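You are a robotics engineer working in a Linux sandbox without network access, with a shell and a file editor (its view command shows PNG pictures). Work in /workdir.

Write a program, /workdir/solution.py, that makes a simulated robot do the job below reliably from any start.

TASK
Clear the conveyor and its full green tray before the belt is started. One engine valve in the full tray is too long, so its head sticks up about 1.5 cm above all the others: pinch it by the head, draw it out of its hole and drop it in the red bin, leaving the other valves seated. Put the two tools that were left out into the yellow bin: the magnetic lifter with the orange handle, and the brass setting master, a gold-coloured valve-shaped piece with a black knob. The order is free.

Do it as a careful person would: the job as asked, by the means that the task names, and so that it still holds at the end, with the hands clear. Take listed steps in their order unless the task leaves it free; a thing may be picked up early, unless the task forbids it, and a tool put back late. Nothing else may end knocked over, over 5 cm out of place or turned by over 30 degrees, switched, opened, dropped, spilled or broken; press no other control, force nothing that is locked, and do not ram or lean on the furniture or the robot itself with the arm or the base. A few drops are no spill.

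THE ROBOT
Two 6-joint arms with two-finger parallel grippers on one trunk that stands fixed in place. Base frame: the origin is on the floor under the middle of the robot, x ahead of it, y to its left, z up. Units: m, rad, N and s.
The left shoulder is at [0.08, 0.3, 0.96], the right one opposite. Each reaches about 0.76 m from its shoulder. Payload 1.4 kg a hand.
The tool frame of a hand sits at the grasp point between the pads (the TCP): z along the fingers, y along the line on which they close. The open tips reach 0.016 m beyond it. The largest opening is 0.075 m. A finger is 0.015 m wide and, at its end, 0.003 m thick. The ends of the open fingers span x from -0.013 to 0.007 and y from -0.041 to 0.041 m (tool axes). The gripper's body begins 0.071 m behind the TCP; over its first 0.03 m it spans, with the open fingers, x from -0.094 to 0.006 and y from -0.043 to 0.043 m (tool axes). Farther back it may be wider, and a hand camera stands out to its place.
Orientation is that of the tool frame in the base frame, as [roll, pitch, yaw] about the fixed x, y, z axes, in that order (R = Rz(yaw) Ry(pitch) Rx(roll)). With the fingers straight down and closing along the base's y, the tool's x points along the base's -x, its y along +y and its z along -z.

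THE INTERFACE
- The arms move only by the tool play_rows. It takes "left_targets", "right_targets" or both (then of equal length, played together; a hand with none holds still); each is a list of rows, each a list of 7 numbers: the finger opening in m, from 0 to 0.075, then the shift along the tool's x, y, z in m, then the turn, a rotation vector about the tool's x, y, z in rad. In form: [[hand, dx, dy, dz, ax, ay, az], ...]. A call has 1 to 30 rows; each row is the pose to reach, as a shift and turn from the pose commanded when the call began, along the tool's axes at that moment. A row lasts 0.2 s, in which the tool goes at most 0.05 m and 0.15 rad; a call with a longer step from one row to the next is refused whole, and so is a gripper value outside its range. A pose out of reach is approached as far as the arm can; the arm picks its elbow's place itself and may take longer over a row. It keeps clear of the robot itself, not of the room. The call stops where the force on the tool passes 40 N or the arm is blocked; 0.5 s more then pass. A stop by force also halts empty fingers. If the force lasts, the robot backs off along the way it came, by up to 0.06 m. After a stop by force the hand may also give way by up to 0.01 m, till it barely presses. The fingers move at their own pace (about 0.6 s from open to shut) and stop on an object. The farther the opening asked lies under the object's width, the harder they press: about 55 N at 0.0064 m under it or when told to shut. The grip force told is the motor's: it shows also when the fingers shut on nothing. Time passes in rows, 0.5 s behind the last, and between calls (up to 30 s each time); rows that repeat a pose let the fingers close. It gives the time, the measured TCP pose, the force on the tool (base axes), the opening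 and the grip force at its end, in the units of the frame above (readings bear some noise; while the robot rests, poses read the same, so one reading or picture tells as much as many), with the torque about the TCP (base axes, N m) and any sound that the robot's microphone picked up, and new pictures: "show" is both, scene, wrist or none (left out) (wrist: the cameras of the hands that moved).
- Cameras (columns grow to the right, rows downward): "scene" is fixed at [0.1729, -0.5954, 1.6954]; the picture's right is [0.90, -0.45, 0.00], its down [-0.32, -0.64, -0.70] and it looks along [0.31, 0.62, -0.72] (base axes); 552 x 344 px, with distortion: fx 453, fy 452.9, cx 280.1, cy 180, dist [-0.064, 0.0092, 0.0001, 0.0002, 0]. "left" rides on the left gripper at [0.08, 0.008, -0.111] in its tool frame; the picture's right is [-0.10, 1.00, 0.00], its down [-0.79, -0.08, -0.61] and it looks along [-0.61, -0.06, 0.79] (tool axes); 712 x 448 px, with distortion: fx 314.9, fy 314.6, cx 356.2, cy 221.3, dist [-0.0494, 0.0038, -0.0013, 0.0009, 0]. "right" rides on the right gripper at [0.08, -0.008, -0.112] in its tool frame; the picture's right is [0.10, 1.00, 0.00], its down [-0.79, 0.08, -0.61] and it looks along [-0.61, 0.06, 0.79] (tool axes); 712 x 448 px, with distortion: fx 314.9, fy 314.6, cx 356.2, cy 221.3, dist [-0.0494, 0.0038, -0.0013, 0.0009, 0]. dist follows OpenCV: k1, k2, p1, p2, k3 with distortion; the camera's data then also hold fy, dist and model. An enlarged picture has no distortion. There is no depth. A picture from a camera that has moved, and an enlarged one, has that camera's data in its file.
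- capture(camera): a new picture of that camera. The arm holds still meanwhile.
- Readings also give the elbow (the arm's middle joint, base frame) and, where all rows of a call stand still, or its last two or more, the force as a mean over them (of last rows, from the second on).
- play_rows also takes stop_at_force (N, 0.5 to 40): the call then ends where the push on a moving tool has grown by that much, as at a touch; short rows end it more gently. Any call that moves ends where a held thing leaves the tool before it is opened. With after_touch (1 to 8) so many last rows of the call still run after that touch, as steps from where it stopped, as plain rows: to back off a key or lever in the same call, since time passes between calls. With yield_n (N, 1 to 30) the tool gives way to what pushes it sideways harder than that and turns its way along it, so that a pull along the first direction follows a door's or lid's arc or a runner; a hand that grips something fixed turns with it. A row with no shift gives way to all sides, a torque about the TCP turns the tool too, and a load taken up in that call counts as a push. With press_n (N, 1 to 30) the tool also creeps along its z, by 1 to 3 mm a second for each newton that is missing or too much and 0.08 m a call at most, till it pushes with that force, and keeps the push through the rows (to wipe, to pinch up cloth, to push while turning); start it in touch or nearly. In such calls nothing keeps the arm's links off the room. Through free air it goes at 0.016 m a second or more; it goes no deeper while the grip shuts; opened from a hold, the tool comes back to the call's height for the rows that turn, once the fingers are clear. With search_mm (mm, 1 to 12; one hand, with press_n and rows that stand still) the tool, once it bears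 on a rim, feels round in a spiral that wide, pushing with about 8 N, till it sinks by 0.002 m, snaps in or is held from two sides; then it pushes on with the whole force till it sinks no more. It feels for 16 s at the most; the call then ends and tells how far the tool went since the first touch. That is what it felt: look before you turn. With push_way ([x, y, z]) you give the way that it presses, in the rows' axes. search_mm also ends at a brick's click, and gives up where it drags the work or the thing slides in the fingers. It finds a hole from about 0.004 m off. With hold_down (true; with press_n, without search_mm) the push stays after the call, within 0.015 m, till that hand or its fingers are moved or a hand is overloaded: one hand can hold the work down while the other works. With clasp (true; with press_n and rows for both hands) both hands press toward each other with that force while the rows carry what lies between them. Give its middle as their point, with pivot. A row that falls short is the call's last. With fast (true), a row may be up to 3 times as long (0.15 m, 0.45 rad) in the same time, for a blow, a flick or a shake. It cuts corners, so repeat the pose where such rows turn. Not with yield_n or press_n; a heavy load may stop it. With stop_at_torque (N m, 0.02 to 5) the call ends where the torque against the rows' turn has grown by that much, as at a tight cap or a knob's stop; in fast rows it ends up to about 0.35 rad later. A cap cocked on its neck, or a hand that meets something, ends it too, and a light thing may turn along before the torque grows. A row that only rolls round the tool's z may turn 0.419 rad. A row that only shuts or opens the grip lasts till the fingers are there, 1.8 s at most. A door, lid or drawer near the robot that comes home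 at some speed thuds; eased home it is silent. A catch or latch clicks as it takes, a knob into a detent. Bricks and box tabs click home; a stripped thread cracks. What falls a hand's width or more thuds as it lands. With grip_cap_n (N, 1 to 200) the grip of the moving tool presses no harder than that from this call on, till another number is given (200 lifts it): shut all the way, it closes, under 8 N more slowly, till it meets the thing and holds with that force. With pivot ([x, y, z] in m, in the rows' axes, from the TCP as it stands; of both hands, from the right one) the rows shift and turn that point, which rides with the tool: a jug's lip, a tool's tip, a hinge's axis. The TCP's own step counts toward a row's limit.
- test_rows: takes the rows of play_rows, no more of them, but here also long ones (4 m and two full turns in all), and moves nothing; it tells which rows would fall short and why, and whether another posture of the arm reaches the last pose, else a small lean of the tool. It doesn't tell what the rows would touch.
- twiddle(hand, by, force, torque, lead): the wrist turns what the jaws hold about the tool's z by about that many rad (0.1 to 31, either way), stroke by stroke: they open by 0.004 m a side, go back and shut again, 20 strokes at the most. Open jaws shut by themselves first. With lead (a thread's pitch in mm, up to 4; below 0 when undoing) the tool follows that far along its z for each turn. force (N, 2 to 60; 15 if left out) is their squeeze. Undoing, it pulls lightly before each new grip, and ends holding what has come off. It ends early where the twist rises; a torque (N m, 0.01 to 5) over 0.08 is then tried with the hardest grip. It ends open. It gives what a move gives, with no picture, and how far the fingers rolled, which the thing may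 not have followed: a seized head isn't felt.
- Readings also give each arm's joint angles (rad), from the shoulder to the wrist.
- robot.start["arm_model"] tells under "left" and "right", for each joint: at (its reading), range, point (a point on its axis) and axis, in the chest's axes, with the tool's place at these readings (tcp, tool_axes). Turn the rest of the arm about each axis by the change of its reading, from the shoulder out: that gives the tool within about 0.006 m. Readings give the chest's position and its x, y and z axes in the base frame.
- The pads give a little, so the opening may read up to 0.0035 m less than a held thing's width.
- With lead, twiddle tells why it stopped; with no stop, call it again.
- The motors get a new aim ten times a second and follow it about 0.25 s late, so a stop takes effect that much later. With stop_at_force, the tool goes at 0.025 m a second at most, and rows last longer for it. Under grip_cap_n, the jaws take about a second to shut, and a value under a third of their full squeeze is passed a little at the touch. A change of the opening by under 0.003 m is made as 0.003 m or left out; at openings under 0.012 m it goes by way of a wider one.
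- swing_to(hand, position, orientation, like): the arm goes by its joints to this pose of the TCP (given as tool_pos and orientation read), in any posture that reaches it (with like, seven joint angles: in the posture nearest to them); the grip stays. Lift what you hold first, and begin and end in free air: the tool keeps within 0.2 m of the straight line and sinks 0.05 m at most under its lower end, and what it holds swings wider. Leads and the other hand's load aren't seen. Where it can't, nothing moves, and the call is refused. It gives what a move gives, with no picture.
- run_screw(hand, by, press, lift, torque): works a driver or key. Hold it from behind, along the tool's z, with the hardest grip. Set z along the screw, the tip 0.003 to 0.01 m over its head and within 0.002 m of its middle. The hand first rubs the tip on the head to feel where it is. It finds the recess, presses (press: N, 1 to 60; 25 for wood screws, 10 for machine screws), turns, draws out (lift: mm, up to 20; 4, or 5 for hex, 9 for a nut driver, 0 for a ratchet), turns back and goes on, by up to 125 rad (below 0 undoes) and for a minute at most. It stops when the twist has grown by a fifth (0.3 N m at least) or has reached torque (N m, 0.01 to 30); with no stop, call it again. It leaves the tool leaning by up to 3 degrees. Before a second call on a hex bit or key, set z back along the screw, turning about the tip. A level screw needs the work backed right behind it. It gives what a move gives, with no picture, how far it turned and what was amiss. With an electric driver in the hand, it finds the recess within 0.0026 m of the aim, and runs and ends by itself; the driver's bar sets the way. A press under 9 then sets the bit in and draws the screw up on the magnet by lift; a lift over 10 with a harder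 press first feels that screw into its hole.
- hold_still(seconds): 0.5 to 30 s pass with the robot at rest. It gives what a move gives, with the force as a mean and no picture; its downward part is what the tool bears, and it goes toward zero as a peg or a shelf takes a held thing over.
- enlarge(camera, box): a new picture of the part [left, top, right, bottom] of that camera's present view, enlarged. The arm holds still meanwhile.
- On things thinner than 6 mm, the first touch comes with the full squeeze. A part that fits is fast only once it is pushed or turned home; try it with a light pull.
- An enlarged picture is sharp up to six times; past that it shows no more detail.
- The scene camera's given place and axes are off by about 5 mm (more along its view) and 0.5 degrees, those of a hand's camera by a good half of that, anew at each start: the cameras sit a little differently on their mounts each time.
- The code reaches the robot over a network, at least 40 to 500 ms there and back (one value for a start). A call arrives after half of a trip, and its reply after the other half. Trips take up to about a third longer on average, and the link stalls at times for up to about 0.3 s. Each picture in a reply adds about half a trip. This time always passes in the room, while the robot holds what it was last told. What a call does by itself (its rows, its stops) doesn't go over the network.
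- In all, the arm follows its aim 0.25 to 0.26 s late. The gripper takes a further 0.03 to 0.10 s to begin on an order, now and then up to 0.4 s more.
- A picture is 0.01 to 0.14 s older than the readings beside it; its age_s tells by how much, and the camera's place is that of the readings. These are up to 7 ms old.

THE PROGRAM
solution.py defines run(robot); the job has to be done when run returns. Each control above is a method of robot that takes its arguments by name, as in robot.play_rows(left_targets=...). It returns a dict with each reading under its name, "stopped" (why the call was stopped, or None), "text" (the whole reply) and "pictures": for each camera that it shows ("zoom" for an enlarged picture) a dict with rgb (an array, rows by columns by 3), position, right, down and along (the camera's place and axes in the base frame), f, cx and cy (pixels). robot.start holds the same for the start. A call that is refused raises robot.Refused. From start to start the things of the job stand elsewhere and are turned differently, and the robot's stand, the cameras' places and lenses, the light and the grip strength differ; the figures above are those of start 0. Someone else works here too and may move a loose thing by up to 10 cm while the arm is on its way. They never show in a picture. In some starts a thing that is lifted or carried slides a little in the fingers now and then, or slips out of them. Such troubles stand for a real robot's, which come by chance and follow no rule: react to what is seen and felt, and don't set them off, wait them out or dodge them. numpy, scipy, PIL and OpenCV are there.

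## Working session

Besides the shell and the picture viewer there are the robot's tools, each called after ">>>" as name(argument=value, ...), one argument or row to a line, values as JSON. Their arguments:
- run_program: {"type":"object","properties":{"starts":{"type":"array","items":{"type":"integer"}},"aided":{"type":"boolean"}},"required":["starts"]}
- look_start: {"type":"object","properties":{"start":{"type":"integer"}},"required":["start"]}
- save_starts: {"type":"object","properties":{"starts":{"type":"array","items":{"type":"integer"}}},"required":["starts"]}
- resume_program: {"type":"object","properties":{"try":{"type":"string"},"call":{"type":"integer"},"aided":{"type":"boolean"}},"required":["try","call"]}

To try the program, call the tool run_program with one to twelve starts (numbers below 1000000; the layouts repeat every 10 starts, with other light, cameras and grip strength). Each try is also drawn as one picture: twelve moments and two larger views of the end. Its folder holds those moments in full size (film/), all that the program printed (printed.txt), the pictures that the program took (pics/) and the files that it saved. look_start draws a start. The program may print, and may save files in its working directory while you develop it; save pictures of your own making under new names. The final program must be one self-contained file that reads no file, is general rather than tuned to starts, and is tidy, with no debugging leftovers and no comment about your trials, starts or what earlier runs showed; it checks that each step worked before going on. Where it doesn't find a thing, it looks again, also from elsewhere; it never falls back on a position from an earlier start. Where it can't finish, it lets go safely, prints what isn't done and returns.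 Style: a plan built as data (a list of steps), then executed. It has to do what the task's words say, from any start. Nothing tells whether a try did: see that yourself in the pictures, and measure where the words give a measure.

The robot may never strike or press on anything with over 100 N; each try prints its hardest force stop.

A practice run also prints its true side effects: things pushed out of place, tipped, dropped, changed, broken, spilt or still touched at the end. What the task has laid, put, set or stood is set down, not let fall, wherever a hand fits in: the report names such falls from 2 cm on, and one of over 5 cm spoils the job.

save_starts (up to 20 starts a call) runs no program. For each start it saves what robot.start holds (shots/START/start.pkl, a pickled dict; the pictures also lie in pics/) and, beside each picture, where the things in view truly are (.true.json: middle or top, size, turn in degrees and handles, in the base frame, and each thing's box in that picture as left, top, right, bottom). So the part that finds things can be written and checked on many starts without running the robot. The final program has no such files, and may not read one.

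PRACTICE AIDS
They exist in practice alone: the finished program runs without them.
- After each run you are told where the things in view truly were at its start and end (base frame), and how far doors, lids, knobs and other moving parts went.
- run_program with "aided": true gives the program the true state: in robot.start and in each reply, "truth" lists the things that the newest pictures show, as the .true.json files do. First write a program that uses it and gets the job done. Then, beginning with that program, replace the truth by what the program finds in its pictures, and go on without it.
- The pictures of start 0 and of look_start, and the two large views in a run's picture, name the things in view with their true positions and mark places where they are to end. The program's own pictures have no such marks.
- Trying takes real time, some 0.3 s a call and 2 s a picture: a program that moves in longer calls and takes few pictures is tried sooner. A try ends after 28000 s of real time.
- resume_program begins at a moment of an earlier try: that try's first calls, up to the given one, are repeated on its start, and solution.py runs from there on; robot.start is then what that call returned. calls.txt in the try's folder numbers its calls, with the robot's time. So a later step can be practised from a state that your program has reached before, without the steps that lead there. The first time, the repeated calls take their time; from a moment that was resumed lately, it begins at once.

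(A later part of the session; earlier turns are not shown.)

```bash
cd /workdir; cat src/c_arm.py
```

```text
# ---------------------------------------------------------------- the robot

class Arm:
    """Kinematics of one arm, for whole batches of poses."""

    def __init__(self, start, side):
        model, chest = start["arm_model"][side], np.array(start["chest axes"])
        self.used = np.linalg.norm(model["axis"], axis=1) > 0.5
        self.rest, self.limits, points, axes = (np.array(model[key])[self.used]
                                                for key in ("at", "range", "point", "axis"))
        self.points, self.axes = points @ chest + start["chest position"], unit(axes @ chest)
        self.tcp = model["tcp"] @ chest + start["chest position"]
        self.tool = Rotation.from_matrix((model["tool_axes"] @ chest).T).as_matrix()
        self.wrist = self.points[5] + dot(self.points[4] - self.points[5], self.axes[5]) * self.axes[5]
        self.upper_arm, self.forearm = self.points[2] - self.points[1], self.points[3] - self.points[2]
        self.bend = angle_about(self.axes[1], self.upper_arm, self.forearm)
        self.limits += np.outer([0.07, 0.07, 0.07, 0.19, 0.19, 0.12], [1, -1])   # the wrist's readings err most
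        self.limits[2, 0] = self.rest[2] - self.bend + 0.45      # the elbow never goes quite straight

    def forward(self, joints, count=6):
        """The TCP and tool axes; with a smaller count, a point on the joint that follows so many."""
        R, t = np.eye(3), np.zeros(3)
        for k in range(count):
            step = turn(self.axes[k], joints[..., k] - self.rest[k])
            R, t = R @ step, t + apply(R, self.points[k] - apply(step, self.points[k]))
        return t + apply(R, self.tcp if count == 6 else self.points[count]), R @ self.tool

    def solve(self, p, R, least_elbow=-np.inf):
        """Joints for a pose, elbow up. Out of reach, the elbow's angle falls below its limit or stops at the least."""
        swivel, pitch, _, _, tilt, roll = self.axes
        turned = R @ self.tool.T
        wrist = p + apply(turned, self.wrist - self.tcp) - self.points[0]
        first = angle_about(swivel, self.wrist - self.points[0], wrist)
        back = turn(swivel, -first)
        turned, wrist = back @ turned, apply(back, wrist) + self.points[0]
        pointing, square = apply(turned, roll), angle_about(tilt, pitch, roll)
        fifth = np.sign(square) * np.arccos(np.clip(dot(pointing, pitch), -1, 1)) - square
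        pitched = angle_about(pitch, apply(turn(tilt, fifth), roll), pointing)
        sixth = angle_about(roll, tilt, apply(inverse(turn(pitch, pitched) @ turn(tilt, fifth)) @ turned, tilt))
        span = wrist - apply(turn(pitch, pitched), self.wrist - self.points[3]) - self.points[1]
        a, b = np.linalg.norm([self.upper_arm, self.forearm], axis=1)
        cosine = (dot(span, span) - a * a - b * b) / (2 * a * b)
        third = np.arccos(np.clip(cosine, -1, 1)) - np.maximum(cosine - 1, 0) - self.bend
        third = np.maximum(third, least_elbow - self.rest[2])
        second = angle_about(pitch, self.upper_arm + apply(turn(pitch, third), self.forearm), span)
        return self.rest + np.stack([first, second, third, pitched - second - third, fifth, sixth], -1)

    def strain(self, joints):
        """By how much the joints pass their working range."""
        return np.abs(joints - np.clip(joints, *self.limits.T)).sum(-1)

    def raised(self, joints, height):
        """Joints that lift the tool by about the height, as nearly straight up as the arm can."""
        p, R = self.forward(joints)
        low, high = np.minimum(self.limits[:, 0], joints), np.maximum(self.limits[:, 1], joints)
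        return np.clip(self.solve(p + height * UP, R, low[..., 2]), low, high)


@dataclass
class Load:
    """A rod in the fingers: its middle and axis in tool axes, and the opening that holds it."""
    rod: Rod
    middle: np.ndarray
    axis: np.ndarray
    width: float


class Hand:
    """An arm with its gripper and camera. Its poses are true ones: the readings, corrected."""

    def __init__(self, robot, side):
        self.robot, self.side, self.reading = robot, side, robot.start
        self.arm = Arm(robot.start, side)
        self.home = np.clip(self.joints, *self.arm.limits.T)
        self.asked, self.load = WIDE_OPEN, None
        self.lost = {}                # rod: where it slipped out of the fingers
        self.offsets, self.shift, self.calibrated = np.zeros(6), np.zeros(3), False
        p, R = self.read("tool_pos"), Rotation.from_euler("xyz", self.read("orientation")).as_matrix()
        camera = View(robot.start["pictures"][side])
        self.camera = camera.placed((camera.position - p) @ R, R.T @ camera.axes)

    def read(self, name):
        return np.array(self.reading[f"{self.side}_{name}"])

    @property
    def joints(self):
        return self.read("joint angles")[self.arm.used]

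    @property
    def opening(self):
        return float(self.read("opening"))

    def pose(self, joints=None, count=6):
        p, R = self.arm.forward((self.joints if joints is None else joints) + self.offsets, count)
        return p + self.shift, R

    def solve(self, p, R):
        return self.arm.solve(p - self.shift, R) - self.offsets

    def balls(self, joints, opening, load=None):
        """Centres and radii of balls that stand for the forearm, the hand and its load."""
        p, R = self.pose(joints)
        groups = [(finger, np.zeros(finger.shape[-2])) for finger in finger_points(opening)] + [hand_balls()]
        if load:
            groups.append(load.rod.balls(load.middle, load.axis))
        groups = [(p[..., None, :] + points @ inverse(R), radii) for points, radii in groups]
        groups.append((np.linspace(self.pose(joints, 2)[0], self.pose(joints, 3)[0], 5, axis=-2), np.full(5, 0.04)))
        return np.concatenate([points for points, _ in groups], -2), np.concatenate([radii for _, radii in groups])

    def play(self, steps, **options):
        """Play shifts and turns; a stop or a lost load is a setback."""
        rows = [[self.asked, *map(float, step)] for step in steps]
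        try:
            self.reading = self.robot.play_rows(**{f"{self.side}_targets": rows}, **options)
        except self.robot.Refused as refusal:
            raise Setback(f"the {self.side} arm refused a move: {refusal}")
        if self.load and self.opening < max(0.001, self.load.width - 0.012):
            rod, self.load = self.load.rod, None
            self.lost[rod] = self.pose()[0]
            raise Setback(f"the {rod.name} slipped out of the fingers")
        if self.reading["stopped"]:
            raise Setback(self.reading["stopped"])

    def follow(self, path, step=0.03):
        """Go through rows of joints. Rows are taken from the measured pose, so any lag is made up."""
        rows = []
        for a, b in zip([self.joints, *path], path):
            p, R = self.arm.forward(np.linspace(a, b, 11))
            shifts, turns = np.diff(p, axis=0), rotation_vector(inverse(R[:-1]) @ R[1:])
            effort = max(np.linalg.norm(shifts, axis=1).max() / step, np.linalg.norm(turns, axis=1).max() / 0.1)
            rows += list(np.linspace(a, b, 2 + int(10 * effort))[1:])
        for part in np.array_split(rows, 1 + len(rows) // 26):
            (p0, R0), (p, R) = self.arm.forward(self.joints), self.arm.forward(part)
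            self.play(np.c_[(p - p0) @ R0, rotation_vector(R0.T @ R)])
            if np.linalg.norm(self.arm.forward(self.joints)[0] - p[-1]) > 0.04:
                raise Setback(f"the {self.side} arm fell short of its aim")

    def distance(self, first, second):
        """How far the fingers move between two sets of joints."""
        (p, R), (q, Q) = self.pose(first), self.pose(second)
        return max(np.linalg.norm(p - q), 0.1 * np.linalg.norm(rotation_vector(R.T @ Q)))

    def settle(self, goal, within=0.002):
        """Go to near joints, then nudge on against their friction till the tool is there."""
        self.follow([goal], step=0.01)
        pushed = np.zeros(6)
        for _ in range(5):
            if self.distance(self.joints, goal) < within:
                return
            nudge = 0.7 * (goal - self.joints)
            if np.linalg.norm(self.pose(goal + pushed + nudge)[0] - self.pose(goal)[0]) > 0.016:
                self.follow([self.joints - pushed])       # it bears on something: take the push back
                break
            pushed += nudge
            self.follow([self.joints + nudge])
        if np.linalg.norm(self.pose(goal)[0] - self.pose()[0]) > within + 0.011:
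            raise Setback(f"something is in the {self.side} hand's way")

    def grip(self, opening):
        self.asked = float(np.clip(opening, 0, WIDE_OPEN))
        self.play(np.zeros((3, 6)))

    def mounted(self, view, joints=None):
        """The view, placed where the camera is at those joints."""
        p, R = self.pose(joints)
        return view.placed(p + R @ self.camera.position, R @ self.camera.axes)

    def look(self):
        self.play(np.zeros((1, 6)), show="wrist")
        view = View(self.reading["pictures"][self.side]).placed(self.camera.position, self.camera.axes)
        body = combinations([-0.094, 0.006], np.linspace(-0.05, 0.05, 5), [-0.068, -0.1])
        return self.mounted(view.without(view.silhouette([*finger_points(self.opening), body]), 5))

    def check_load(self, view):
        """Fit the load between the fingers anew, since it may have slid."""
        load, flat = self.load, turn([1, 0, 0], -np.pi / 2)       # lays the plane between the pads level
        held = rod_pose(flat @ load.middle, flat @ load.axis)
        pinch = flat @ (load.middle + dot(HEAD_PINCH - load.middle, load.axis) * load.axis) * [1, 1, 0]

        def doubt(poses):
            astray = np.cross(pinch - poses[:, :3], direction(poses[:, 3], poses[:, 4])) / 0.004
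            return 0.02 * dot(astray, astray) + 0.02 * (poses[:, 4] / 0.1) ** 2 + 0.025 * change(poses, held)

        view = view.placed(flat @ self.camera.position, flat @ self.camera.axes)
        pose, fit = fit_rod(view, load.rod, held, (0.012, 0.012, 0.003, 0.25, 0.05), doubt)
        if fit > 0.38:
            load.middle, load.axis = pose[:3] @ flat, direction(*pose[3:]) @ flat

    def release(self, opening):
        self.load = None
        self.grip(opening)

    def home_error(self):
        return self.pose(self.home)[0] - self.arm.forward(self.home)[0]

    def fit_offsets(self, sightings, tray):
        """Fit the joints' offsets to (joints, view, lattice as that view has it) sightings; gives the misfit."""
        def misfit(x, count):
            self.offsets, self.shift = x[:6], x[6:]
            errors = [x[:6] / np.radians([0.5, 0.6, 0.6, 4, 4, 4]),
                      self.home_error() / [0.03, 0.03, 0.008]]
            for joints, view, lattice in sightings[:count]:
                expected, spin = self.mounted(view, joints), turn(UP, tray.yaw - lattice.yaw)
                hole = expected.position + spin @ (lattice.origin - view.position)
                errors += [(hole - tray.nearest(hole)) / 0.0015,
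                           rotation_vector(spin @ view.axes @ expected.axes.T) / 0.005]
            return np.concatenate(errors)

        x = np.zeros(9)
        for count in range(1, len(sightings) + 1):
            x = least_squares(misfit, x, args=[count], x_scale=0.01).x
        return np.sqrt(np.mean(misfit(x, len(sightings))[9:] ** 2))
```

```bash
cd /workdir; cat src/d_cell.py
```

```text
# ---------------------------------------------------------------- the conveyor, and poses that keep clear of it

def box_distance(points, box, half, top, hollow=False):
    """Distance to an upright block that stands at (x, y, yaw); if hollow, to the walls of such a bin."""
    beyond, above = np.abs(to_local(points, box, box[2])) - half, points[..., 2] - top
    side = np.linalg.norm(np.maximum(beyond, 0), axis=-1) + np.minimum(beyond.max(-1), 0)
    if hollow:
        side = np.abs(side - 0.1 * np.minimum(above, 0))
    return np.hypot(np.maximum(side, 0), np.maximum(above, 0)) + np.minimum(np.maximum(side, above), 0)


def bin_corners(pose):
    """Eight points round the bin's rim, then eight round its base."""
    signs = np.round(direction(np.arange(8) * np.pi / 4))
    corners = np.vstack([signs * [*BIN_RIM, 0] + BIN_RIM_Z * UP, signs * [*BIN_BASE, 0] + BELT_Z * UP])
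    return apply(turn(UP, pose[2]), corners) + pose[[0, 1, 3]]


def rod_corners(rod, pose):
    widest = max(part.radius for part in rod.parts)
    box = combinations([-1, 1], [-1, 1], [-0.7, 0.7]) * [rod.length / 2, widest, widest]
    return pose[:3] + box @ frame(direction(*pose[3:]), UP).T


def apart(rod, first, second):
    """How far apart the rod's ends are in two poses."""
    swing = rod.length / 2 * (direction(*first[3:]) - direction(*second[3:]))
    return max(np.linalg.norm(first[:3] - second[:3] + side * swing) for side in (-1, 1))


class Cell:
    """What is known of the conveyor. All cameras are brought to agree on where the tray is."""

    def __init__(self, lattice, corner):
        self.lattice = lattice
        self.corner = corner          # the tray's outermost hole, by the robot and the bins
        self.bins = {}                # colour: (x, y, yaw, how much higher it stood to the last camera)
        self.lying = {}               # rod: (x, y, z, yaw, slope)
        self.mirages = {}             # rod: the last sighting that a closer look did not bear out

    @property
    def tray(self):
        return np.r_[self.point(*HEADS_SPAN / [2, -2])[:2], self.lattice.yaw]

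    def point(self, across, along, z=HEADS_Z):
        """A place given from the corner."""
        return np.r_[(self.corner + turn(UP, self.lattice.yaw) @ [across, along, 0])[:2], z]

    @property
    def belt(self):
        """The corners of the conveyor's free stretch, between its rails."""
        return np.array([self.point(across, along, BELT_Z) for across in (-0.01, 0.36) for along in (0.02, 0.72)])

    @property
    def tray_corners(self):
        return np.array([self.point(*place) for place in combinations([0, 1], [0, -1]) * HEADS_SPAN])

    @property
    def holes(self):
        holes = self.corner + combinations(*[np.arange(-20, 21)] * 2) @ self.lattice.steps
        return holes[self.has_hole(holes)]

    def holder(self, rod):
        """The colour of the bin that the rod lies in, if any."""
        if rod in self.lying and self.lying[rod][2] < BIN_RIM_Z - 0.01:
            centres, _ = rod.balls(self.lying[rod][:3], direction(*self.lying[rod][3:]))
            return next((colour for colour, pose in self.bins.items()
                         if box_distance(centres, pose, BIN_RIM, np.inf).max() < 0.008), None)

    def resting_places(self, view, rod):
        """Where the rod may rest: the view of that place alone, its corners, its height, and whether flat."""
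        others = [rod_corners(other, pose) for other, pose in self.lying.items() if other is not rod]
        view = view.without(view.silhouette(others), 1)
        bins = [bin_corners(pose) for pose in self.bins.values()]
        yield view.without(view.silhouette(bins), 6), self.belt, BELT_Z, True
        for corners, pose in zip(bins, self.bins.values()):
            yield view.without(1 - view.silhouette([corners[:8]]), 6), corners[8:], BIN_FLOOR_Z + pose[3], True
        rims = [corners[[k - 1, k]] for corners in bins for k in range(1, 8)] + [corners[[7, 0]] for corners in bins]
        yield view.without(view.silhouette(rims), 3), self.belt, BELT_Z, False
        top = rod is VALVE and self.tray_top(view)
        if top:
            yield top, self.tray_corners, HEADS_Z - 0.002, False

    def tray_top(self, view):
        """The view of the tray's top alone and without its pattern, or None."""
        locked = lock_on_heads(view, self.lattice)
        if locked:
            sight = view.on_plane(np.dstack(np.meshgrid(*map(np.arange, view.size))), HEADS_Z)
            view = view.without(np.uint8(~self.has_hole(sight)), 0)
            view.rgb = unpatterned(view.placed(locked[0].position, locked[0].axes), self.lattice)
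            return view

    def unrest(self, rod, poses, support):
        """Per pose: how deep the rod would be in other things, or how far one of its halves from resting on any."""
        centres, radii = rod.balls(poses[:, None, :3], direction(poses[:, 3], poses[:, 4])[:, None])
        gaps = np.minimum(self.clearance(centres, support, ignore=self.lying), centres[..., 2] - support) - radii
        return np.abs([half.min(1) for half in np.array_split(gaps, 2, axis=1)]).max(0)

    def sightings(self, view, rod, likely):
        """For each resting place: the rod's best pose there, and how well it shows."""
        for part, corners, support, flat in self.resting_places(view, rod):
            def doubt(poses):
                elsewhere = 1 if likely is None else np.linalg.norm(poses[:, :2] - likely[:2], axis=1) > 0.06
                refuted = rod in self.mirages and np.linalg.norm(poses[:, :2] - self.mirages[rod][:2], axis=1) < 0.025
                return (0.08 * elsewhere + 0.1 * refuted + 0.05 * (not flat)
                        + 0.3 * ramp(mark_evidence(part, rod, poses), 0.6, 0.1)
                        + 0.3 * ramp(self.unrest(rod, poses, support), 0.003, 0.012))

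            if flat:
                seeds = rod_seeds(part, rod, corners, support + rod.rest_height, [rod.rest_slope])
            else:
                stances = [(support + 0.006 + rod.length / 2 * np.sin(s), [-s, s]) for s in (0.15, 0.35, 0.55, 0.75)]
                seeds = np.vstack([rod_seeds(part, rod, corners, *stance)
                                   for stance in stances + [(BIN_RIM_Z + 0.006, [0])]])
                seeds = seeds[np.argsort(self.unrest(rod, seeds, support))[:6000]]
            yield fit_rod(part, rod, seeds, (0.004, 0.004, 0.003 * (not flat), 0.08, 0.06 * (not flat)), doubt)

    def has_hole(self, points):
        return (np.abs(to_local(points, self.tray, self.tray[2])) < HEADS_SPAN / 2 + 0.01).all(-1)

    def miscount(self, views, likely=0.0):
        """The shift by whole holes, rather near the likely one, that makes the views' heads fill the tray best."""
        shifts, votes = combinations(np.arange(-3, 4), np.arange(-3, 4)) @ self.lattice.steps, 0
        for view in views:
            holes = self.lattice.in_view(view, 20)
            filled = head_middles(view, holes)[1] - 1.0 * (view.sample(view.green, holes) > 0.25) - 0.1
            votes = votes + self.has_hole(holes + shifts[:, None]) @ filled
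        return shifts[(votes - dot(shifts - likely, shifts - likely) / 0.02 ** 2).argmax()]

    def clearance(self, points, support=0.0, ignore=()):
        """Distance to the nearest thing that rises above the support."""
        yaw = self.lattice.yaw
        blocks = [(np.r_[self.point(HEADS_SPAN[0] / 2 + place, 0)[:2], yaw], (half, 2.0), top)
                  for place, half, top in STRIPS]
        trays = self.point(HEADS_SPAN[0] / 2, TRAY_HALF[1] - HEADS_SPAN[1] / 2 - 1)
        blocks.append((np.r_[trays[:2], yaw], (TRAY_HALF[0], 1.0), HEADS_Z + 0.001))
        blocks += [(pose[[0, 1, 3]], (rod.length / 2, 0.009), pose[2] + 0.010)
                   for rod, pose in self.lying.items() if rod not in ignore]
        distances = [box_distance(points, *block) for block in blocks if block[2] > support + 0.004]
        distances += [box_distance(points, pose, BIN_RIM, BIN_RIM_Z + pose[3], hollow=True)
                      for pose in self.bins.values()]
        return np.min(distances + ([] if support else [points[..., 2] - BELT_Z]), 0)

    def gap(self, hand, joints, opening, load=None, **options):
        points, radii = hand.balls(joints, opening, load)
        return (self.clearance(points, **options) - radii).min(-1)

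    def trouble(self, hand, joints, opening, margin, heights=(0.0,), load=None, **options):
        """A cost for poses that are out of reach, or too near things there or on the way up from there."""
        gaps = [self.gap(hand, hand.arm.raised(joints, height), opening, load, **options) for height in heights]
        gap = np.min(gaps, 0)
        return (100 * hand.arm.strain(joints) + 3 * ramp(gap, margin + 0.02, margin) ** 2
                + 1000 * np.maximum(margin - gap, 0) + 20 * ramp(gap, 0.004, 0.002))


WAY_UP = (0.0, 0.015, 0.035, 0.06)
POSTURES = combinations(np.radians(np.arange(-90, 91, 30)), np.radians([5, 20, 35, 50, 65]),
                        np.radians(np.arange(-150, 151, 30)))      # heading, lean, spin


def plan_route(cell, hand, goal):
    """Joints to pass through: up as far as is needed, across, and down to the goal."""
    def route(heights):
        return [hand.arm.raised(hand.joints, heights[0]), hand.arm.raised(goal, heights[1]), goal]

    opening, best = max(hand.opening, hand.asked), (-1, None)
    for heights in sorted(combinations(*[[0, 0.04, 0.08, 0.13, 0.2]] * 2), key=sum):
        corners = route(heights)
        gap = cell.gap(hand, np.linspace(*corners[:2], 30), opening, hand.load).min()
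        if gap > (0.02 if hand.calibrated else 0.05):
            return corners
        best = max(best, (gap, corners), key=lambda option: option[0])
    if best[0] < 0.01:
        raise Setback(f"the {hand.side} arm has no clear way")
    return best[1]


def plan_look(cell, hand, target, distance, roll=None):
    """Joints from which the hand's camera sees the target from above, and clear of the fingers."""
    ray = hand.camera.axes @ unit(np.array([0, -0.4, 1]))

    def joints_for(rows):
        R = leaning(*rows[:, :3].T)
        return hand.solve(target - apply(R, hand.camera.position + rows[:, 3:] * ray), R)

    def cost(rows):
        joints = joints_for(rows)
        twist = 0.1 * (joints[:, 5] - hand.joints[5]) ** 2 if roll is None else 20 * (joints[:, 5] - roll) ** 2
        return (cell.trouble(hand, joints, WIDE_OPEN, 0.025 if hand.calibrated else 0.06) + twist
                + 6 * (1 + apply(leaning(*rows[:, :3].T), ray)[:, 2]) + ((rows[:, 3] - distance) / 0.06) ** 2)

    row, worth = search(cost, np.c_[POSTURES, np.full(len(POSTURES), distance)], [0.3, 0.2, 0.3, 0.04], batch=120)
    if worth > 15:
        raise Setback(f"the {hand.side} hand cannot get a view")
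    return joints_for(row[None])[0]


def grasp_pose(rod, pose, rows):
    """The tool's pose for rows of (place along the rod, depth, pitch, roll, side, opening)."""
    axis = direction(pose[3], pose[4])
    along = np.sign(rows[..., 4:5]) * axis
    R = turn(axis, rows[..., 3]) @ frame(along, -UP) @ turn([0, 1, 0], rows[..., 2])
    pinch = pose[:3] + (rows[..., :1] - rod.length / 2) * axis
    return pinch + 0.001 * R[..., 0] - rows[..., 1:2] * R[..., 2], R


def plan_grasp(cell, hand, rod, pose, side):
    """How to take a lying rod (see grasp_pose) with the camera on the given side, and the cost of that."""
    centres, sizes = rod.balls(pose[:3], direction(*pose[3:]))
    support = max((centres[:, 2] - sizes).min(), HEADS_Z * cell.has_hole(pose))
    low = [rod.grip_span[0], 0.002, -0.7, -1.0, side, rod.grip_width + 0.012]
    high = [rod.grip_span[2], 0.0125, 0.7, 1.0, side, rod.grip_width + 0.030]

    def cost(rows):
        rows = np.clip(rows, low, high)
        joints = hand.solve(*grasp_pose(rod, pose, rows))
        points, radii = hand.balls(joints, rows[:, 5])
        sunk = np.maximum(support + 0.001 - (points[..., 2] - radii).min(1), 0)
        unusual = (rows - [rod.grip_span[1], 0.003, 0, 0, side, high[5]]) / [0.015, 0.004, 0.3, 0.5, 1, 0.012]
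        shut = cell.gap(hand, joints, rod.grip_width, support=support, ignore=[rod])
        return (cell.trouble(hand, joints, rows[:, 5], 0.007, WAY_UP, support=support, ignore=[rod])
                + 20 * ramp(shut, 0.004, 0.002) + 2000 * sunk + dot(unusual, unusual))

    seeds = combinations(rod.grip_span, [0.009], np.linspace(-0.6, 0.6, 5), np.linspace(-0.9, 0.9, 9), [side],
                         [low[5], high[5]])
    row, worth = search(cost, seeds, [0.008, 0.002, 0.2, 0.2, 0, 0.008], batch=100)
    return np.clip(row, low, high), worth


def plan_rake(cell, hand, rod, shift):
    """Joints that set the shut fingers down behind a lying rod, and that draw it by the shift; and their cost.

    The fingertips may glide over a chain on the way.
    """
    pose, way = cell.lying[rod], unit(shift)
    low = pose[:3] + (rod.grip_span[1] - rod.length / 2) * direction(*pose[3:]) - 0.008 * UP

    def stroke(rows):
        R = leaning(*rows[:, :3].T)
        tips = low - np.abs(rows[:, 3:]) * way, low + shift - 0.015 * way
        return [hand.solve(tip - apply(R, FINGER_TIP), R) for tip in tips]

    def cost(rows):
        first, last = stroke(rows)
        points, radii = hand.balls(first, 0.0)
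        sunk = np.maximum(low[2] - 0.005 - (points[..., 2] - radii).min(1), 0)
        return (cell.trouble(hand, first, 0.0, 0.007, WAY_UP, support=CHAIN_Z - 0.003)
                + cell.trouble(hand, last, 0.0, 0.007, WAY_UP, support=CHAIN_Z - 0.003, ignore=[rod])
                + 2000 * sunk + rows[:, 1] ** 2 + (rows[:, 3] / 0.02) ** 2 + 0.1 * first[:, 5] ** 2)

    row, worth = search(cost, np.c_[POSTURES, np.full(len(POSTURES), 0.035)], [0.3, 0.2, 0.3, 0.01], batch=120)
    return [joints[0] for joints in stroke(row[None])], worth


def release_pose(load, place, rows):
    """The tool's pose for rows of the load's (yaw, slope, roll, place along and across, height) at a place."""
    R = frame(direction(place[2] + rows[..., 0], rows[..., 1]), UP) @ turn([1, 0, 0], rows[..., 2])
    R = R @ frame(load.axis, np.array([0, 1, 0])).T
    centres, radii = load.rod.balls(load.middle, load.axis)
    lowest = ((centres @ inverse(R))[..., 2] - radii).min(-1)
    flat = apply(turn(UP, place[2])[:2, :2], rows[..., 3:5]) + place[:2] - apply(R, load.middle)[..., :2]
    height = BIN_FLOOR_Z + place[3] + 0.4 * load.rod.easy_fall + np.abs(rows[..., 5]) - lowest
    return np.concatenate([flat, height[..., None]], -1), R


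def plan_release(cell, hand, load, place, roll, like=None):
    """How to lay the load down at a bin's place (see release_pose), and the cost of that."""
    opening, floor = load.width + LET_GO, BIN_FLOOR_Z + place[3]
    ends = load.rod.balls(load.middle, load.axis)[0][[0, -1]]
    spread = np.array([0.2, 0.15, 0.2, 0.012, 0.015, 0.006])

    def cost(rows):
        p, R = release_pose(load, place, rows)
        joints, carried = hand.solve(p, R), p[:, None] + ends @ inverse(R)
        points, sizes = hand.balls(joints, opening)
        sunk = np.maximum(floor + 0.005 - (points[..., 2] - sizes).min(1), 0)
        lower, higher = np.take_along_axis(carried, np.argsort(carried[..., 2:], 1), 1).swapaxes(0, 1)
        landed = np.stack([lower, lower + (load.rod.length - 0.004) * unit((higher - lower) * [1, 1, 0])])
        outside = np.maximum(box_distance(landed, place, BIN_BASE - 0.011, 2.0), 0).max(0)
        detour = 0.3 * (joints[:, 5] - roll) ** 2 + (0 if like is None else (((rows - like) / spread) ** 2).sum(1))
        skew = (np.sin(rows[:, 0]) / 0.25) ** 2 * (load.rod in TOOLS)      # takes the other tool's room
        return (cell.trouble(hand, joints, opening, 0.007, WAY_UP, load, support=BELT_Z) + 1000 * (sunk + outside)
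                + ((higher[:, 2] - floor - 0.012) / load.rod.easy_fall) ** 2 + detour + skew)

    options = [] if like is None else [search(cost, like, spread, rounds=10, batch=120)]
    for yaw in (0, np.pi):
        seeds = combinations(yaw + np.array([-0.6, -0.2, 0.2, 0.6]), [-0.3, 0, 0.3, 0.6, 0.9],
                             np.arange(-np.pi, np.pi, 0.3), [0], [-0.02, 0, 0.02], [0.008])
        seeds = seeds[release_pose(load, place, seeds)[1][:, 2, 2] < -0.5]
        if len(seeds) and all(worth > 10 for _, worth in options[:like is not None]):
            options.append(search(cost, seeds, spread, rounds=12, batch=140))
    return min(options, key=lambda option: option[1])


def plan_draw(cell, hand, head):
    """The tool's pose that pinches the head, upright enough and in reach all the way up."""
    def tool_pose(rows):
        R = leaning(*rows.T)
        return head - apply(R, HEAD_PINCH), R

    def cost(rows):
        p, R = tool_pose(rows)
        off_row = (rows[:, 0] - cell.tray[2] + np.pi / 4) % (np.pi / 2) - np.pi / 4
        return (cell.trouble(hand, hand.solve(p, R), HEAD_OPENING, 0.01, support=HEADS_Z)
                + 100 * hand.arm.strain(hand.solve(p + DRAW * UP, R))
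                + (off_row / 0.2) ** 2 + ((rows[:, 1] - 0.45) / 0.3) ** 2)

    row, worth = search(cost, np.unique(POSTURES[:, :2], axis=0), [0.15, 0.15], batch=60)
    if worth > 10:
        raise Setback("the long valve is out of reach")
    p, R = tool_pose(row[None])
    return p[0], R[0]
```

```bash
cd /workdir; cat src/e_job.py; ls dev runs | head -120; cat dev/mk.sh dev/mk2.sh dev/mks.sh
```

```text
# ---------------------------------------------------------------- the steps

# Places on the tray to look at, from its corner, and the wrist's roll for each.
TRAY_OUTLOOKS = [(0.12, -0.22, 0.0), (0.12, -0.10, -0.9), (0.25, -0.10, 0.0), (0.12, -0.35, 0.9), (0.25, -0.35, 0.0),
                 (0.00, -0.22, 0.0)]
BELT_OUTLOOKS = np.array([(0.24, 0.18), (0.10, 0.15), (0.10, 0.36), (0.26, 0.36), (0.24, 0.55), (0.10, 0.55)])
# How well a rod has to show: to count as found, to be taken as still in its place, to be worth a better look.
CLEAR, STILL_THERE, FAINT = 0.40, 0.25, 0.15


class Job:
    def __init__(self, robot):
        self.robot = robot
        self.hands = {side: Hand(robot, side) for side in ("left", "right")}
        self.scene = View(robot.start["pictures"]["scene"])
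        self.cell = None
        self.doubtful = set(BIN_COLOURS)   # bins whose place is not sure
        self.leads = {}               # thing: where to look for it next
        self.random = np.random.default_rng(0)
        self.hole = None              # the one that the long valve was drawn from

    def go(self, hand, joints):
        hand.follow(plan_route(self.cell, hand, joints))

    def look_at(self, hand, target, distance=0.27, roll=None):
        self.go(hand, plan_look(self.cell, hand, target, distance, roll))
        return hand.look()

    def zoom(self, points):
        """An enlarged scene picture of the points."""
        pixels = np.clip(self.scene.project(points), 0, self.scene.size)
        box = [*map(int, pixels.min(0)), *map(int, pixels.max(0))]
        try:
            return View(self.robot.enlarge(camera="scene", box=box)["pictures"]["zoom"])
        except self.robot.Refused:
            return View(self.robot.capture(camera="scene")["pictures"]["scene"])

    def outlooks(self, hand, thing):
        """Views round the first lead to the thing and then all over the belt; before each, of the latest lead."""
        places = [self.cell.point(*place + self.random.uniform(-0.03, 0.03, 2)) for place in BELT_OUTLOOKS]
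        if thing in self.leads:
            places[:0] = self.leads[thing][:3] + 0.06 * direction(self.random.uniform(0, 7) + np.arange(3) * 2.1)
        for place in places:
            for target in [self.leads.pop(thing), place] if thing in self.leads else [place]:
                height = HEADS_Z if self.cell.has_hole(target) else BELT_Z + 0.02
                try:
                    joints = plan_look(self.cell, hand, np.r_[target[:2], height], 0.3)
                except Setback:
                    continue
                self.go(hand, joints)
                yield hand.look()

    def tray_views(self):
        """Views of what is green, from the scene camera and then from the hands."""
        grid = flat_grid((0.25, -0.7), (0.85, 0.4), HEADS_Z, 0.005)
        green = np.nan_to_num(self.scene.sample(self.scene.green, grid)) > 0.25
        labels = ndimage.label(ndimage.binary_opening(ndimage.binary_closing(green, iterations=4), iterations=4))[0]
        if labels.any():
            tray = grid[labels == np.bincount(labels[labels > 0]).argmax()]
            for stretch in (0.4, 0.25, 0.6):
                yield self.zoom(tray[tray[:, 1] > tray[:, 1].max() - stretch])
        for hand in self.hands.values():
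            yield hand.look()

    def find_tray(self):
        for view in self.tray_views():
            found = discover_lattice(view)
            locked = found and lock_on_heads(*found)
            if locked:
                lattice = found[1]
                places = np.sort(to_local(locked[1], lattice.origin, lattice.yaw), 0)
                corner = lattice.origin + turn(UP, lattice.yaw) @ [places[1, 0], places[-2, 1], 0]
                self.cell = Cell(lattice, lattice.nearest(corner))
                self.cell.corner -= self.cell.miscount([locked[0]])
                return
        raise Setback("no tray of valves is in sight")

    def calibrate(self, side):
        hand, cell = self.hands[side], self.cell
        inner = HEADS_SPAN / 2 - 0.1
        nearest = np.clip(to_local(hand.arm.points[0], cell.tray, cell.tray[2]), -inner, inner)
        target = cell.point(*(nearest + HEADS_SPAN / [2, -2]))
        shots, sightings = [], []
        for roll in (0, 0.9, -0.9, 0.45, -0.45, 1.3, -1.3):
            view = self.look_at(hand, target, roll=roll)
            shots.append((view.placed(hand.camera.position, hand.camera.axes), hand.opening))
            found = discover_lattice(view)
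            locked = found and lock_on_heads(*found)
            if locked:
                sightings.append((hand.joints, locked[0], found[1]))
                hand.fit_offsets(sightings, cell.lattice)
            if len(sightings) == 3:
                break
        hand.camera = hand.camera.placed(hand.camera.position + camera_offset(shots), hand.camera.axes)
        if len(sightings) < 2 or hand.fit_offsets(sightings, cell.lattice) > 3:
            raise Setback(f"the {side} hand's pictures of the tray do not agree")
        views = [hand.mounted(view, joints) for joints, view, _ in sightings]
        if any(other.calibrated for other in self.hands.values()):
            hand.shift = hand.shift + cell.miscount(views, -hand.home_error())
        else:
            cell.corner -= cell.miscount(views, -hand.home_error())
        hand.calibrated = True

    def spot_bins(self, view):
        """Bring the bins up to date from the view. One that has gone from its place becomes doubtful."""
        bins = self.cell.bins
        for colour, shade in BIN_COLOURS.items():
            pose, fit = fit_bin(view, shade, self.cell.belt, bins.get(colour))
            if fit > 0.5:
                bins[colour] = pose
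                self.doubtful.discard(colour)
            elif colour in bins and np.linalg.norm(pose[:2] - bins[colour][:2]) > 0.025:
                self.doubtful.add(colour)

    def find_bins(self, hand):
        self.spot_bins(self.zoom(self.cell.belt))
        self.doubtful = set(BIN_COLOURS)
        if self.cell.bins:
            self.leads["bins"] = np.mean([*self.cell.bins.values()], 0)
        for view in self.outlooks(hand, "bins"):
            self.spot_bins(view)
            if not self.doubtful:
                return
        raise Setback(f"the {min(self.doubtful)} bin is not in sight")

    def spot_rod(self, view, rod, likely=None):
        """Bring the rod's place up to date from the view; tells whether it shows."""
        pose, fit = max(self.cell.sightings(view, rod, likely), key=lambda option: option[1])
        if fit > CLEAR:
            self.cell.lying[rod] = pose
            self.leads.pop(rod, None)
        elif fit > FAINT:
            self.leads[rod] = pose
        return fit > CLEAR

    def spot_tools(self, view, besides=None):
        """Bring the tools that are still out up to date from the view."""
        for tool in TOOLS:
            if tool is not besides and not self.cell.holder(tool):
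                self.spot_rod(view, tool, self.cell.lying.get(tool))

    def find_rod(self, hand, rod):
        likely = self.leads[rod] = self.cell.lying.pop(rod, hand.lost.get(rod, self.leads.get(rod, hand.pose()[0])))
        for view in self.outlooks(hand, rod):
            self.spot_bins(view)
            found = self.spot_rod(view, rod, likely)
            self.spot_tools(view, besides=rod)
            if found:
                return
        raise Setback(f"the {rod.name} is not in sight")

    def survey(self, side):
        view = self.zoom(self.cell.belt)
        self.spot_bins(view)
        self.spot_tools(view)
        self.find_bins(self.hands[side])

    def rake(self, hand, rod, worth):
        """Draw the rod aside with the fingertips, if it would be easier to take there; tells whether it did."""
        cell, pose, options = self.cell, self.cell.lying[rod], []
        for shift in np.outer([-0.06, -0.03, 0.03, 0.06], direction(pose[3] + np.pi / 2)):
            stroke, effort = plan_rake(cell, hand, rod, shift)
            if effort < 20:
                there = np.r_[pose[:2] + shift[:2], BELT_Z + rod.rest_height, pose[3], rod.rest_slope]
                later = min(plan_grasp(cell, hand, rod, there, side)[1] for side in (-1, 1))
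                options.append((later + 0.2 * effort, stroke))
        better, stroke = min(options, key=lambda option: option[0], default=(np.inf, None))
        if better > min(worth, 20):
            return False
        hand.grip(0)
        self.go(hand, hand.arm.raised(stroke[0], 0.07))
        hand.settle(hand.arm.raised(stroke[0], 0.03), 0.004)
        hand.follow(stroke, step=0.005)
        hand.follow([hand.arm.raised(hand.joints, 0.085)], step=0.015)
        return True

    def pick(self, hand, rod, colour):
        cell, options = self.cell, []
        for side in (-1, 1):
            row, worth = plan_grasp(cell, hand, rod, cell.lying[rod], side)
            p, R = grasp_pose(rod, cell.lying[rod], row)
            load = Load(rod, (cell.lying[rod][:3] - p) @ R, direction(*cell.lying[rod][3:]) @ R, rod.grip_width)
            later = plan_release(cell, hand, load, cell.bins[colour], hand.solve(p, R)[5])[1]
            options.append((worth + later - side, worth, row))
        _, worth, row = min(options, key=lambda option: option[0])
        if worth > 8 and cell.lying[rod][2] < CHAIN_Z + 0.015 and self.rake(hand, rod, worth):
            raise Setback(f"the {rod.name} had to be drawn clear first")
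        if worth > 20:
            raise Setback(f"the {rod.name} lies where the fingers cannot take it")
        hand.grip(row[5])
        for height in (0.07, 0.025, 0.0):
            pose = cell.lying[rod]
            joints = hand.arm.raised(hand.solve(*grasp_pose(rod, pose, row)), height)
            if height > 0.05:
                self.go(hand, joints)
            hand.settle(joints, 0.002 + height / 10)
            view = hand.look()
            if cell.has_hole(pose):
                view = cell.tray_top(view) or view
            new, fit = fit_rod(view, rod, pose, (0.008, 0.008, 0, 0.08, 0), lambda new: 0.04 * change(new, pose))
            if fit > STILL_THERE:
                cell.lying[rod] = new
            elif height:              # right down there, the fingers hide too much to tell
                cell.mirages[rod] = cell.lying.pop(rod)
            if rod not in cell.lying or apart(rod, cell.lying[rod], pose) > 0.008 + height / 7:
                raise Setback(f"the {rod.name} is no longer where it was seen")
        self.take(hand, rod, cell.lying[rod], rod.grip_width)
        hand.follow([hand.arm.raised(hand.joints, 0.095)], step=0.015)
        hand.check_load(hand.look())

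    def take(self, hand, rod, pose, width):
        opening = hand.asked
        hand.grip(0)
        if not max(0.001, width - 0.006) < hand.opening < width + 0.005:
            hand.grip(opening)
            raise Setback(f"the fingers missed the {rod.name}")
        p, R = hand.pose()
        hand.load = Load(rod, (pose[:3] - p) @ R * [1, 0, 1], unit(direction(*pose[3:]) @ R * [1, 0, 1]), hand.opening)
        self.cell.lying.pop(rod, None)

    def lay_down(self, hand, place):
        """Let the load go at the place, and take the hand up."""
        load = hand.load
        p, R = hand.pose()
        pose = rod_pose(p + R @ load.middle, R @ load.axis)
        pose[[2, 4]] = BIN_FLOOR_Z + place[3] + load.rod.rest_height, load.rod.rest_slope
        self.cell.lying[load.rod] = pose
        hand.release(load.width + LET_GO)
        hand.follow([hand.arm.raised(hand.joints, 0.085)], step=0.015)

    def bring(self, hand, joints, place):
        """Carry the load to the joints over a bin, in by the bin's end rather than across other things."""
        (p, R), lengthwise = hand.pose(joints), direction(place[2])
        before = hand.solve(p + lengthwise * np.clip(dot(hand.pose()[0] - p, lengthwise), -0.13, 0.13), R)
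        aside = np.linalg.norm(np.cross(hand.pose()[0] - p, lengthwise)[2])
        if aside > 0.05 and self.cell.trouble(hand, before, hand.opening, 0.01, load=hand.load) < 3:
            self.go(hand, before)
        self.go(hand, joints)
        hand.settle(joints, 0.005)

    def put(self, hand, colour):
        cell, load, row = self.cell, hand.load, None

        def aim():
            return hand.solve(*release_pose(load, cell.bins[colour], row))

        def steady(joints, within):
            """Whether a new look leaves the aim where it was."""
            view = hand.look()
            self.spot_bins(view)
            if colour in self.doubtful:
                raise Setback(f"the {colour} bin is no longer where it was seen")
            if hand.pose()[0][2] > hand.pose(joints)[0][2] + 0.05:
                hand.check_load(view)
            return hand.distance(aim(), joints) < within

        for _ in range(4):
            row, _ = plan_release(cell, hand, load, cell.bins[colour], hand.joints[5], row)
            joints = aim()
            self.bring(hand, hand.arm.raised(joints, 0.08), cell.bins[colour])
            if steady(joints, 0.008):
                joints = aim()
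                hand.settle(joints, 0.003)
                if steady(joints, 0.02):
                    return self.lay_down(hand, cell.bins[colour])
                self.back_off()
        raise Setback(f"the hand finds no steady place over the {colour} bin")

    def set_down(self, hand):
        """Lay whatever the hand still holds on a free part of the belt."""
        if hand.load:
            spots = np.array([self.cell.point(0.15, along, BIN_FLOOR_Z) for along in np.arange(0.1, 0.6, 0.03)])
            room = self.cell.clearance(spots, BELT_Z) - 0.1 * np.abs(spots[:, 1] - hand.arm.points[0, 1])
            place = np.r_[spots[room.argmax(), :2], self.cell.lattice.yaw + np.pi / 2, BELT_Z - BIN_FLOOR_Z]
            row, _ = plan_release(self.cell, hand, hand.load, place, hand.joints[5])
            joints = hand.solve(*release_pose(hand.load, place, row))
            self.go(hand, hand.arm.raised(joints, 0.08))
            hand.settle(joints, 0.003)
            self.lay_down(hand, place)

    def stow(self, side, rod, colour):
        hand = self.hands[side]
        if hand.load and hand.load.rod is not rod:
            self.set_down(hand)
        if self.doubtful:
            self.find_bins(hand)
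        if not hand.load:
            self.find_rod(hand, rod)
            fell = hand.lost.pop(rod, None) is not None
            if self.cell.holder(rod) == colour and not (fell and rod in TOOLS):      # a tool is to be set down
                return
            self.pick(hand, rod, colour)
        self.put(hand, colour)
        self.find_rod(hand, rod)
        if self.cell.holder(rod) != colour:
            raise Setback(f"the {rod.name} did not end in the {colour} bin")

    def find_long_valve(self, hand, holes):
        """The one of the holes whose head is seen to stand out from two places, if any."""
        votes = np.zeros(len(holes))
        for across, along, roll in TRAY_OUTLOOKS:
            view = self.look_at(hand, self.cell.point(across, along), 0.24, roll)
            locked = lock_on_heads(view, self.cell.lattice)
            if locked:
                votes += standing_out(locked[0], holes)
            if votes.max() >= 2:
                break
        return holes[votes.argmax()] if votes.max() >= 1 else None

    def draw(self, hand, hole):
        head = hole + LEAST_RISE * UP
        p, R = plan_draw(self.cell, hand, head)
        hand.grip(HEAD_OPENING)
        self.go(hand, hand.solve(p + 0.05 * UP, R))
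        for height in (0.05, 0.02, 0.0):
            hand.settle(hand.solve(p + height * UP, R), 0.0015 + height / 10)
            view = hand.look()
            locked = lock_on_heads(view, self.cell.lattice)
            if locked:
                p = view.position + view.axes @ locked[0].axes.T @ (head - locked[0].position) - R @ HEAD_PINCH
        if np.linalg.norm(hand.pose()[0] - p) > 0.002:
            hand.settle(hand.solve(p, R), 0.0015)
        middle = p + R @ HEAD_PINCH - (VALVE.length / 2 - 0.001) * UP
        self.take(hand, VALVE, rod_pose(middle, UP), 2 * HEAD_RADIUS)
        self.hole = hole
        try:
            for low, high in ((0, 0.03), (0.03, 0.06), (0.06, DRAW)):
                hand.follow([hand.solve(p + height * UP, R) for height in np.arange(high, low + 0.001, -0.005)[::-1]])
        except Setback:
            hand.release(HEAD_OPENING)    # the valve slides back into its hole
            raise
        hand.follow([hand.arm.raised(hand.joints, 0.03)], step=0.01)

    def reject(self, side, colour):
        hand = self.hands[side]
        if not hand.load:
            hole = self.find_long_valve(hand, self.cell.holes if self.hole is None else self.hole[None])
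            if hole is not None:
                self.draw(hand, hole)
            elif self.hole is None:
                raise Setback("no valve is seen to stand out")
        self.stow(side, VALVE, colour)

    def back_off(self):
        """Take any hand that is down among the things straight up."""
        for hand in self.hands.values():
            lowest = hand.balls(hand.joints, hand.opening, hand.load)[0][:, 2].min()
            if lowest < BIN_RIM_Z + 0.02:
                hand.follow([hand.arm.raised(hand.joints, BIN_RIM_Z + 0.03 - lowest)], step=0.015)

    def park(self, side):
        hand = self.hands[side]
        self.set_down(hand)
        self.go(hand, hand.home)


Step = namedtuple("Step", "aim action arguments needs", defaults=[(), ()])
PLAN = [
    Step("find the tray", Job.find_tray),
    Step("calibrate the left hand", Job.calibrate, ["left"], ["find the tray"]),
    Step("find the bins", Job.survey, ["left"], ["find the tray"]),
    Step("put the lifter into the yellow bin", Job.stow, ["left", LIFTER, "yellow"], ["calibrate the left hand"]),
    Step("put the master into the yellow bin", Job.stow, ["left", MASTER, "yellow"], ["calibrate the left hand"]),
    Step("take the left hand away", Job.park, ["left"], ["find the tray"]),
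    Step("calibrate the right hand", Job.calibrate, ["right"], ["find the tray"]),
    Step("drop the long valve into the red bin", Job.reject, ["right", "red"], ["calibrate the right hand"]),
    Step("take the right hand away", Job.park, ["right"], ["find the tray"]),
]
ATTEMPTS = 8


def attempt(job, step):
    """Carry out a step, again after each setback; tells whether it got done."""
    for count in range(ATTEMPTS):
        try:
            if count:
                job.back_off()
            step.action(job, *step.arguments)
            return True
        except Setback as setback:
            print(f"{step.aim}: {setback}")
    return False


def run(robot):
    job, undone = Job(robot), []
    for step in PLAN:
        if set(step.needs) & set(undone) or not attempt(job, step):
            undone.append(step.aim)
    print("not done: " + "; ".join(undone) if undone else "all done")
dev:
_sol.py
base.py
base2.py
c.py
cal.pkl
calls.py
close.py
depth.py
ed.py
ev.py
evp.py
evv.py
kin.py
lib.py
mk.sh
mk2.sh
mks.sh
mont.py
p1.py
parts.py
sab.py
sab2.py
slides.py
t1.py
t10.py
t11.py
t12.py
t13.py
t14.py
t15.py
t16.py
t17.py
t18.py
t19.py
t2.py
t20.py
t21.py
t22.py
t23.py
t24.py
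t25.py
t26.py
t27.py
t28.py
t29.py
t3.py
t30.py
t31.py
t32.py
t33.py
t34.py
t35.py
t36.py
t37.py
t38.py
t39.py
t4.py
t5.py
t6.py
t7.py
t8.py
t9.py
v.py
vis.py
wrap.py

runs:
002_start3
003_start8
004_start2
004_start3
004_start8
005_start2
005_start3
005_start8
006_start2
006_start3
006_start8
007_start8
008_start8
009_start8
010_start0
010_start2
010_start3
011_start2
011_start3
011_start4
011_start6
012_start1
012_start3
012_start4
012_start6
013_start10
013_start11
013_start12
013_start5
013_start7
013_start9
014_start13
014_start14
014_start15
014_start16
014_start17
014_start18
014_start19
014_start20
015_start19
015_start21
015_start22
015_start23
015_start24
015_start25
015_start26
015_start27
016_start25
016_start28
016_start29
016_start30
016_start31
#!/bin/bash
cd /workdir
if [ "$1" = final ]; then cat src/*.py > solution.py; else cat src/*.py dev/wrap.py > solution.py; fi
python3 -m py_compile solution.py && rm -rf __pycache__ && wc -l solution.py
#!/bin/bash
cd /workdir; (cat src/*.py dev/wrap.py dev/sab2.py; echo "$1") > solution.py
python3 -m py_compile solution.py && rm -rf __pycache__ && wc -l solution.py
#!/bin/bash
# mks.sh 'python settings'
cd /workdir; (cat src/*.py dev/wrap.py dev/sab.py; echo '_SEED=0; _WHO="magn bras long"; _FL=_FM=(0.2,1.0); _FV=(0.05,1.0); _WV=["draw","put>go"]'; echo "$1") > solution.py
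python3 -m py_compile solution.py && rm -rf __pycache__ && wc -l solution.py
```

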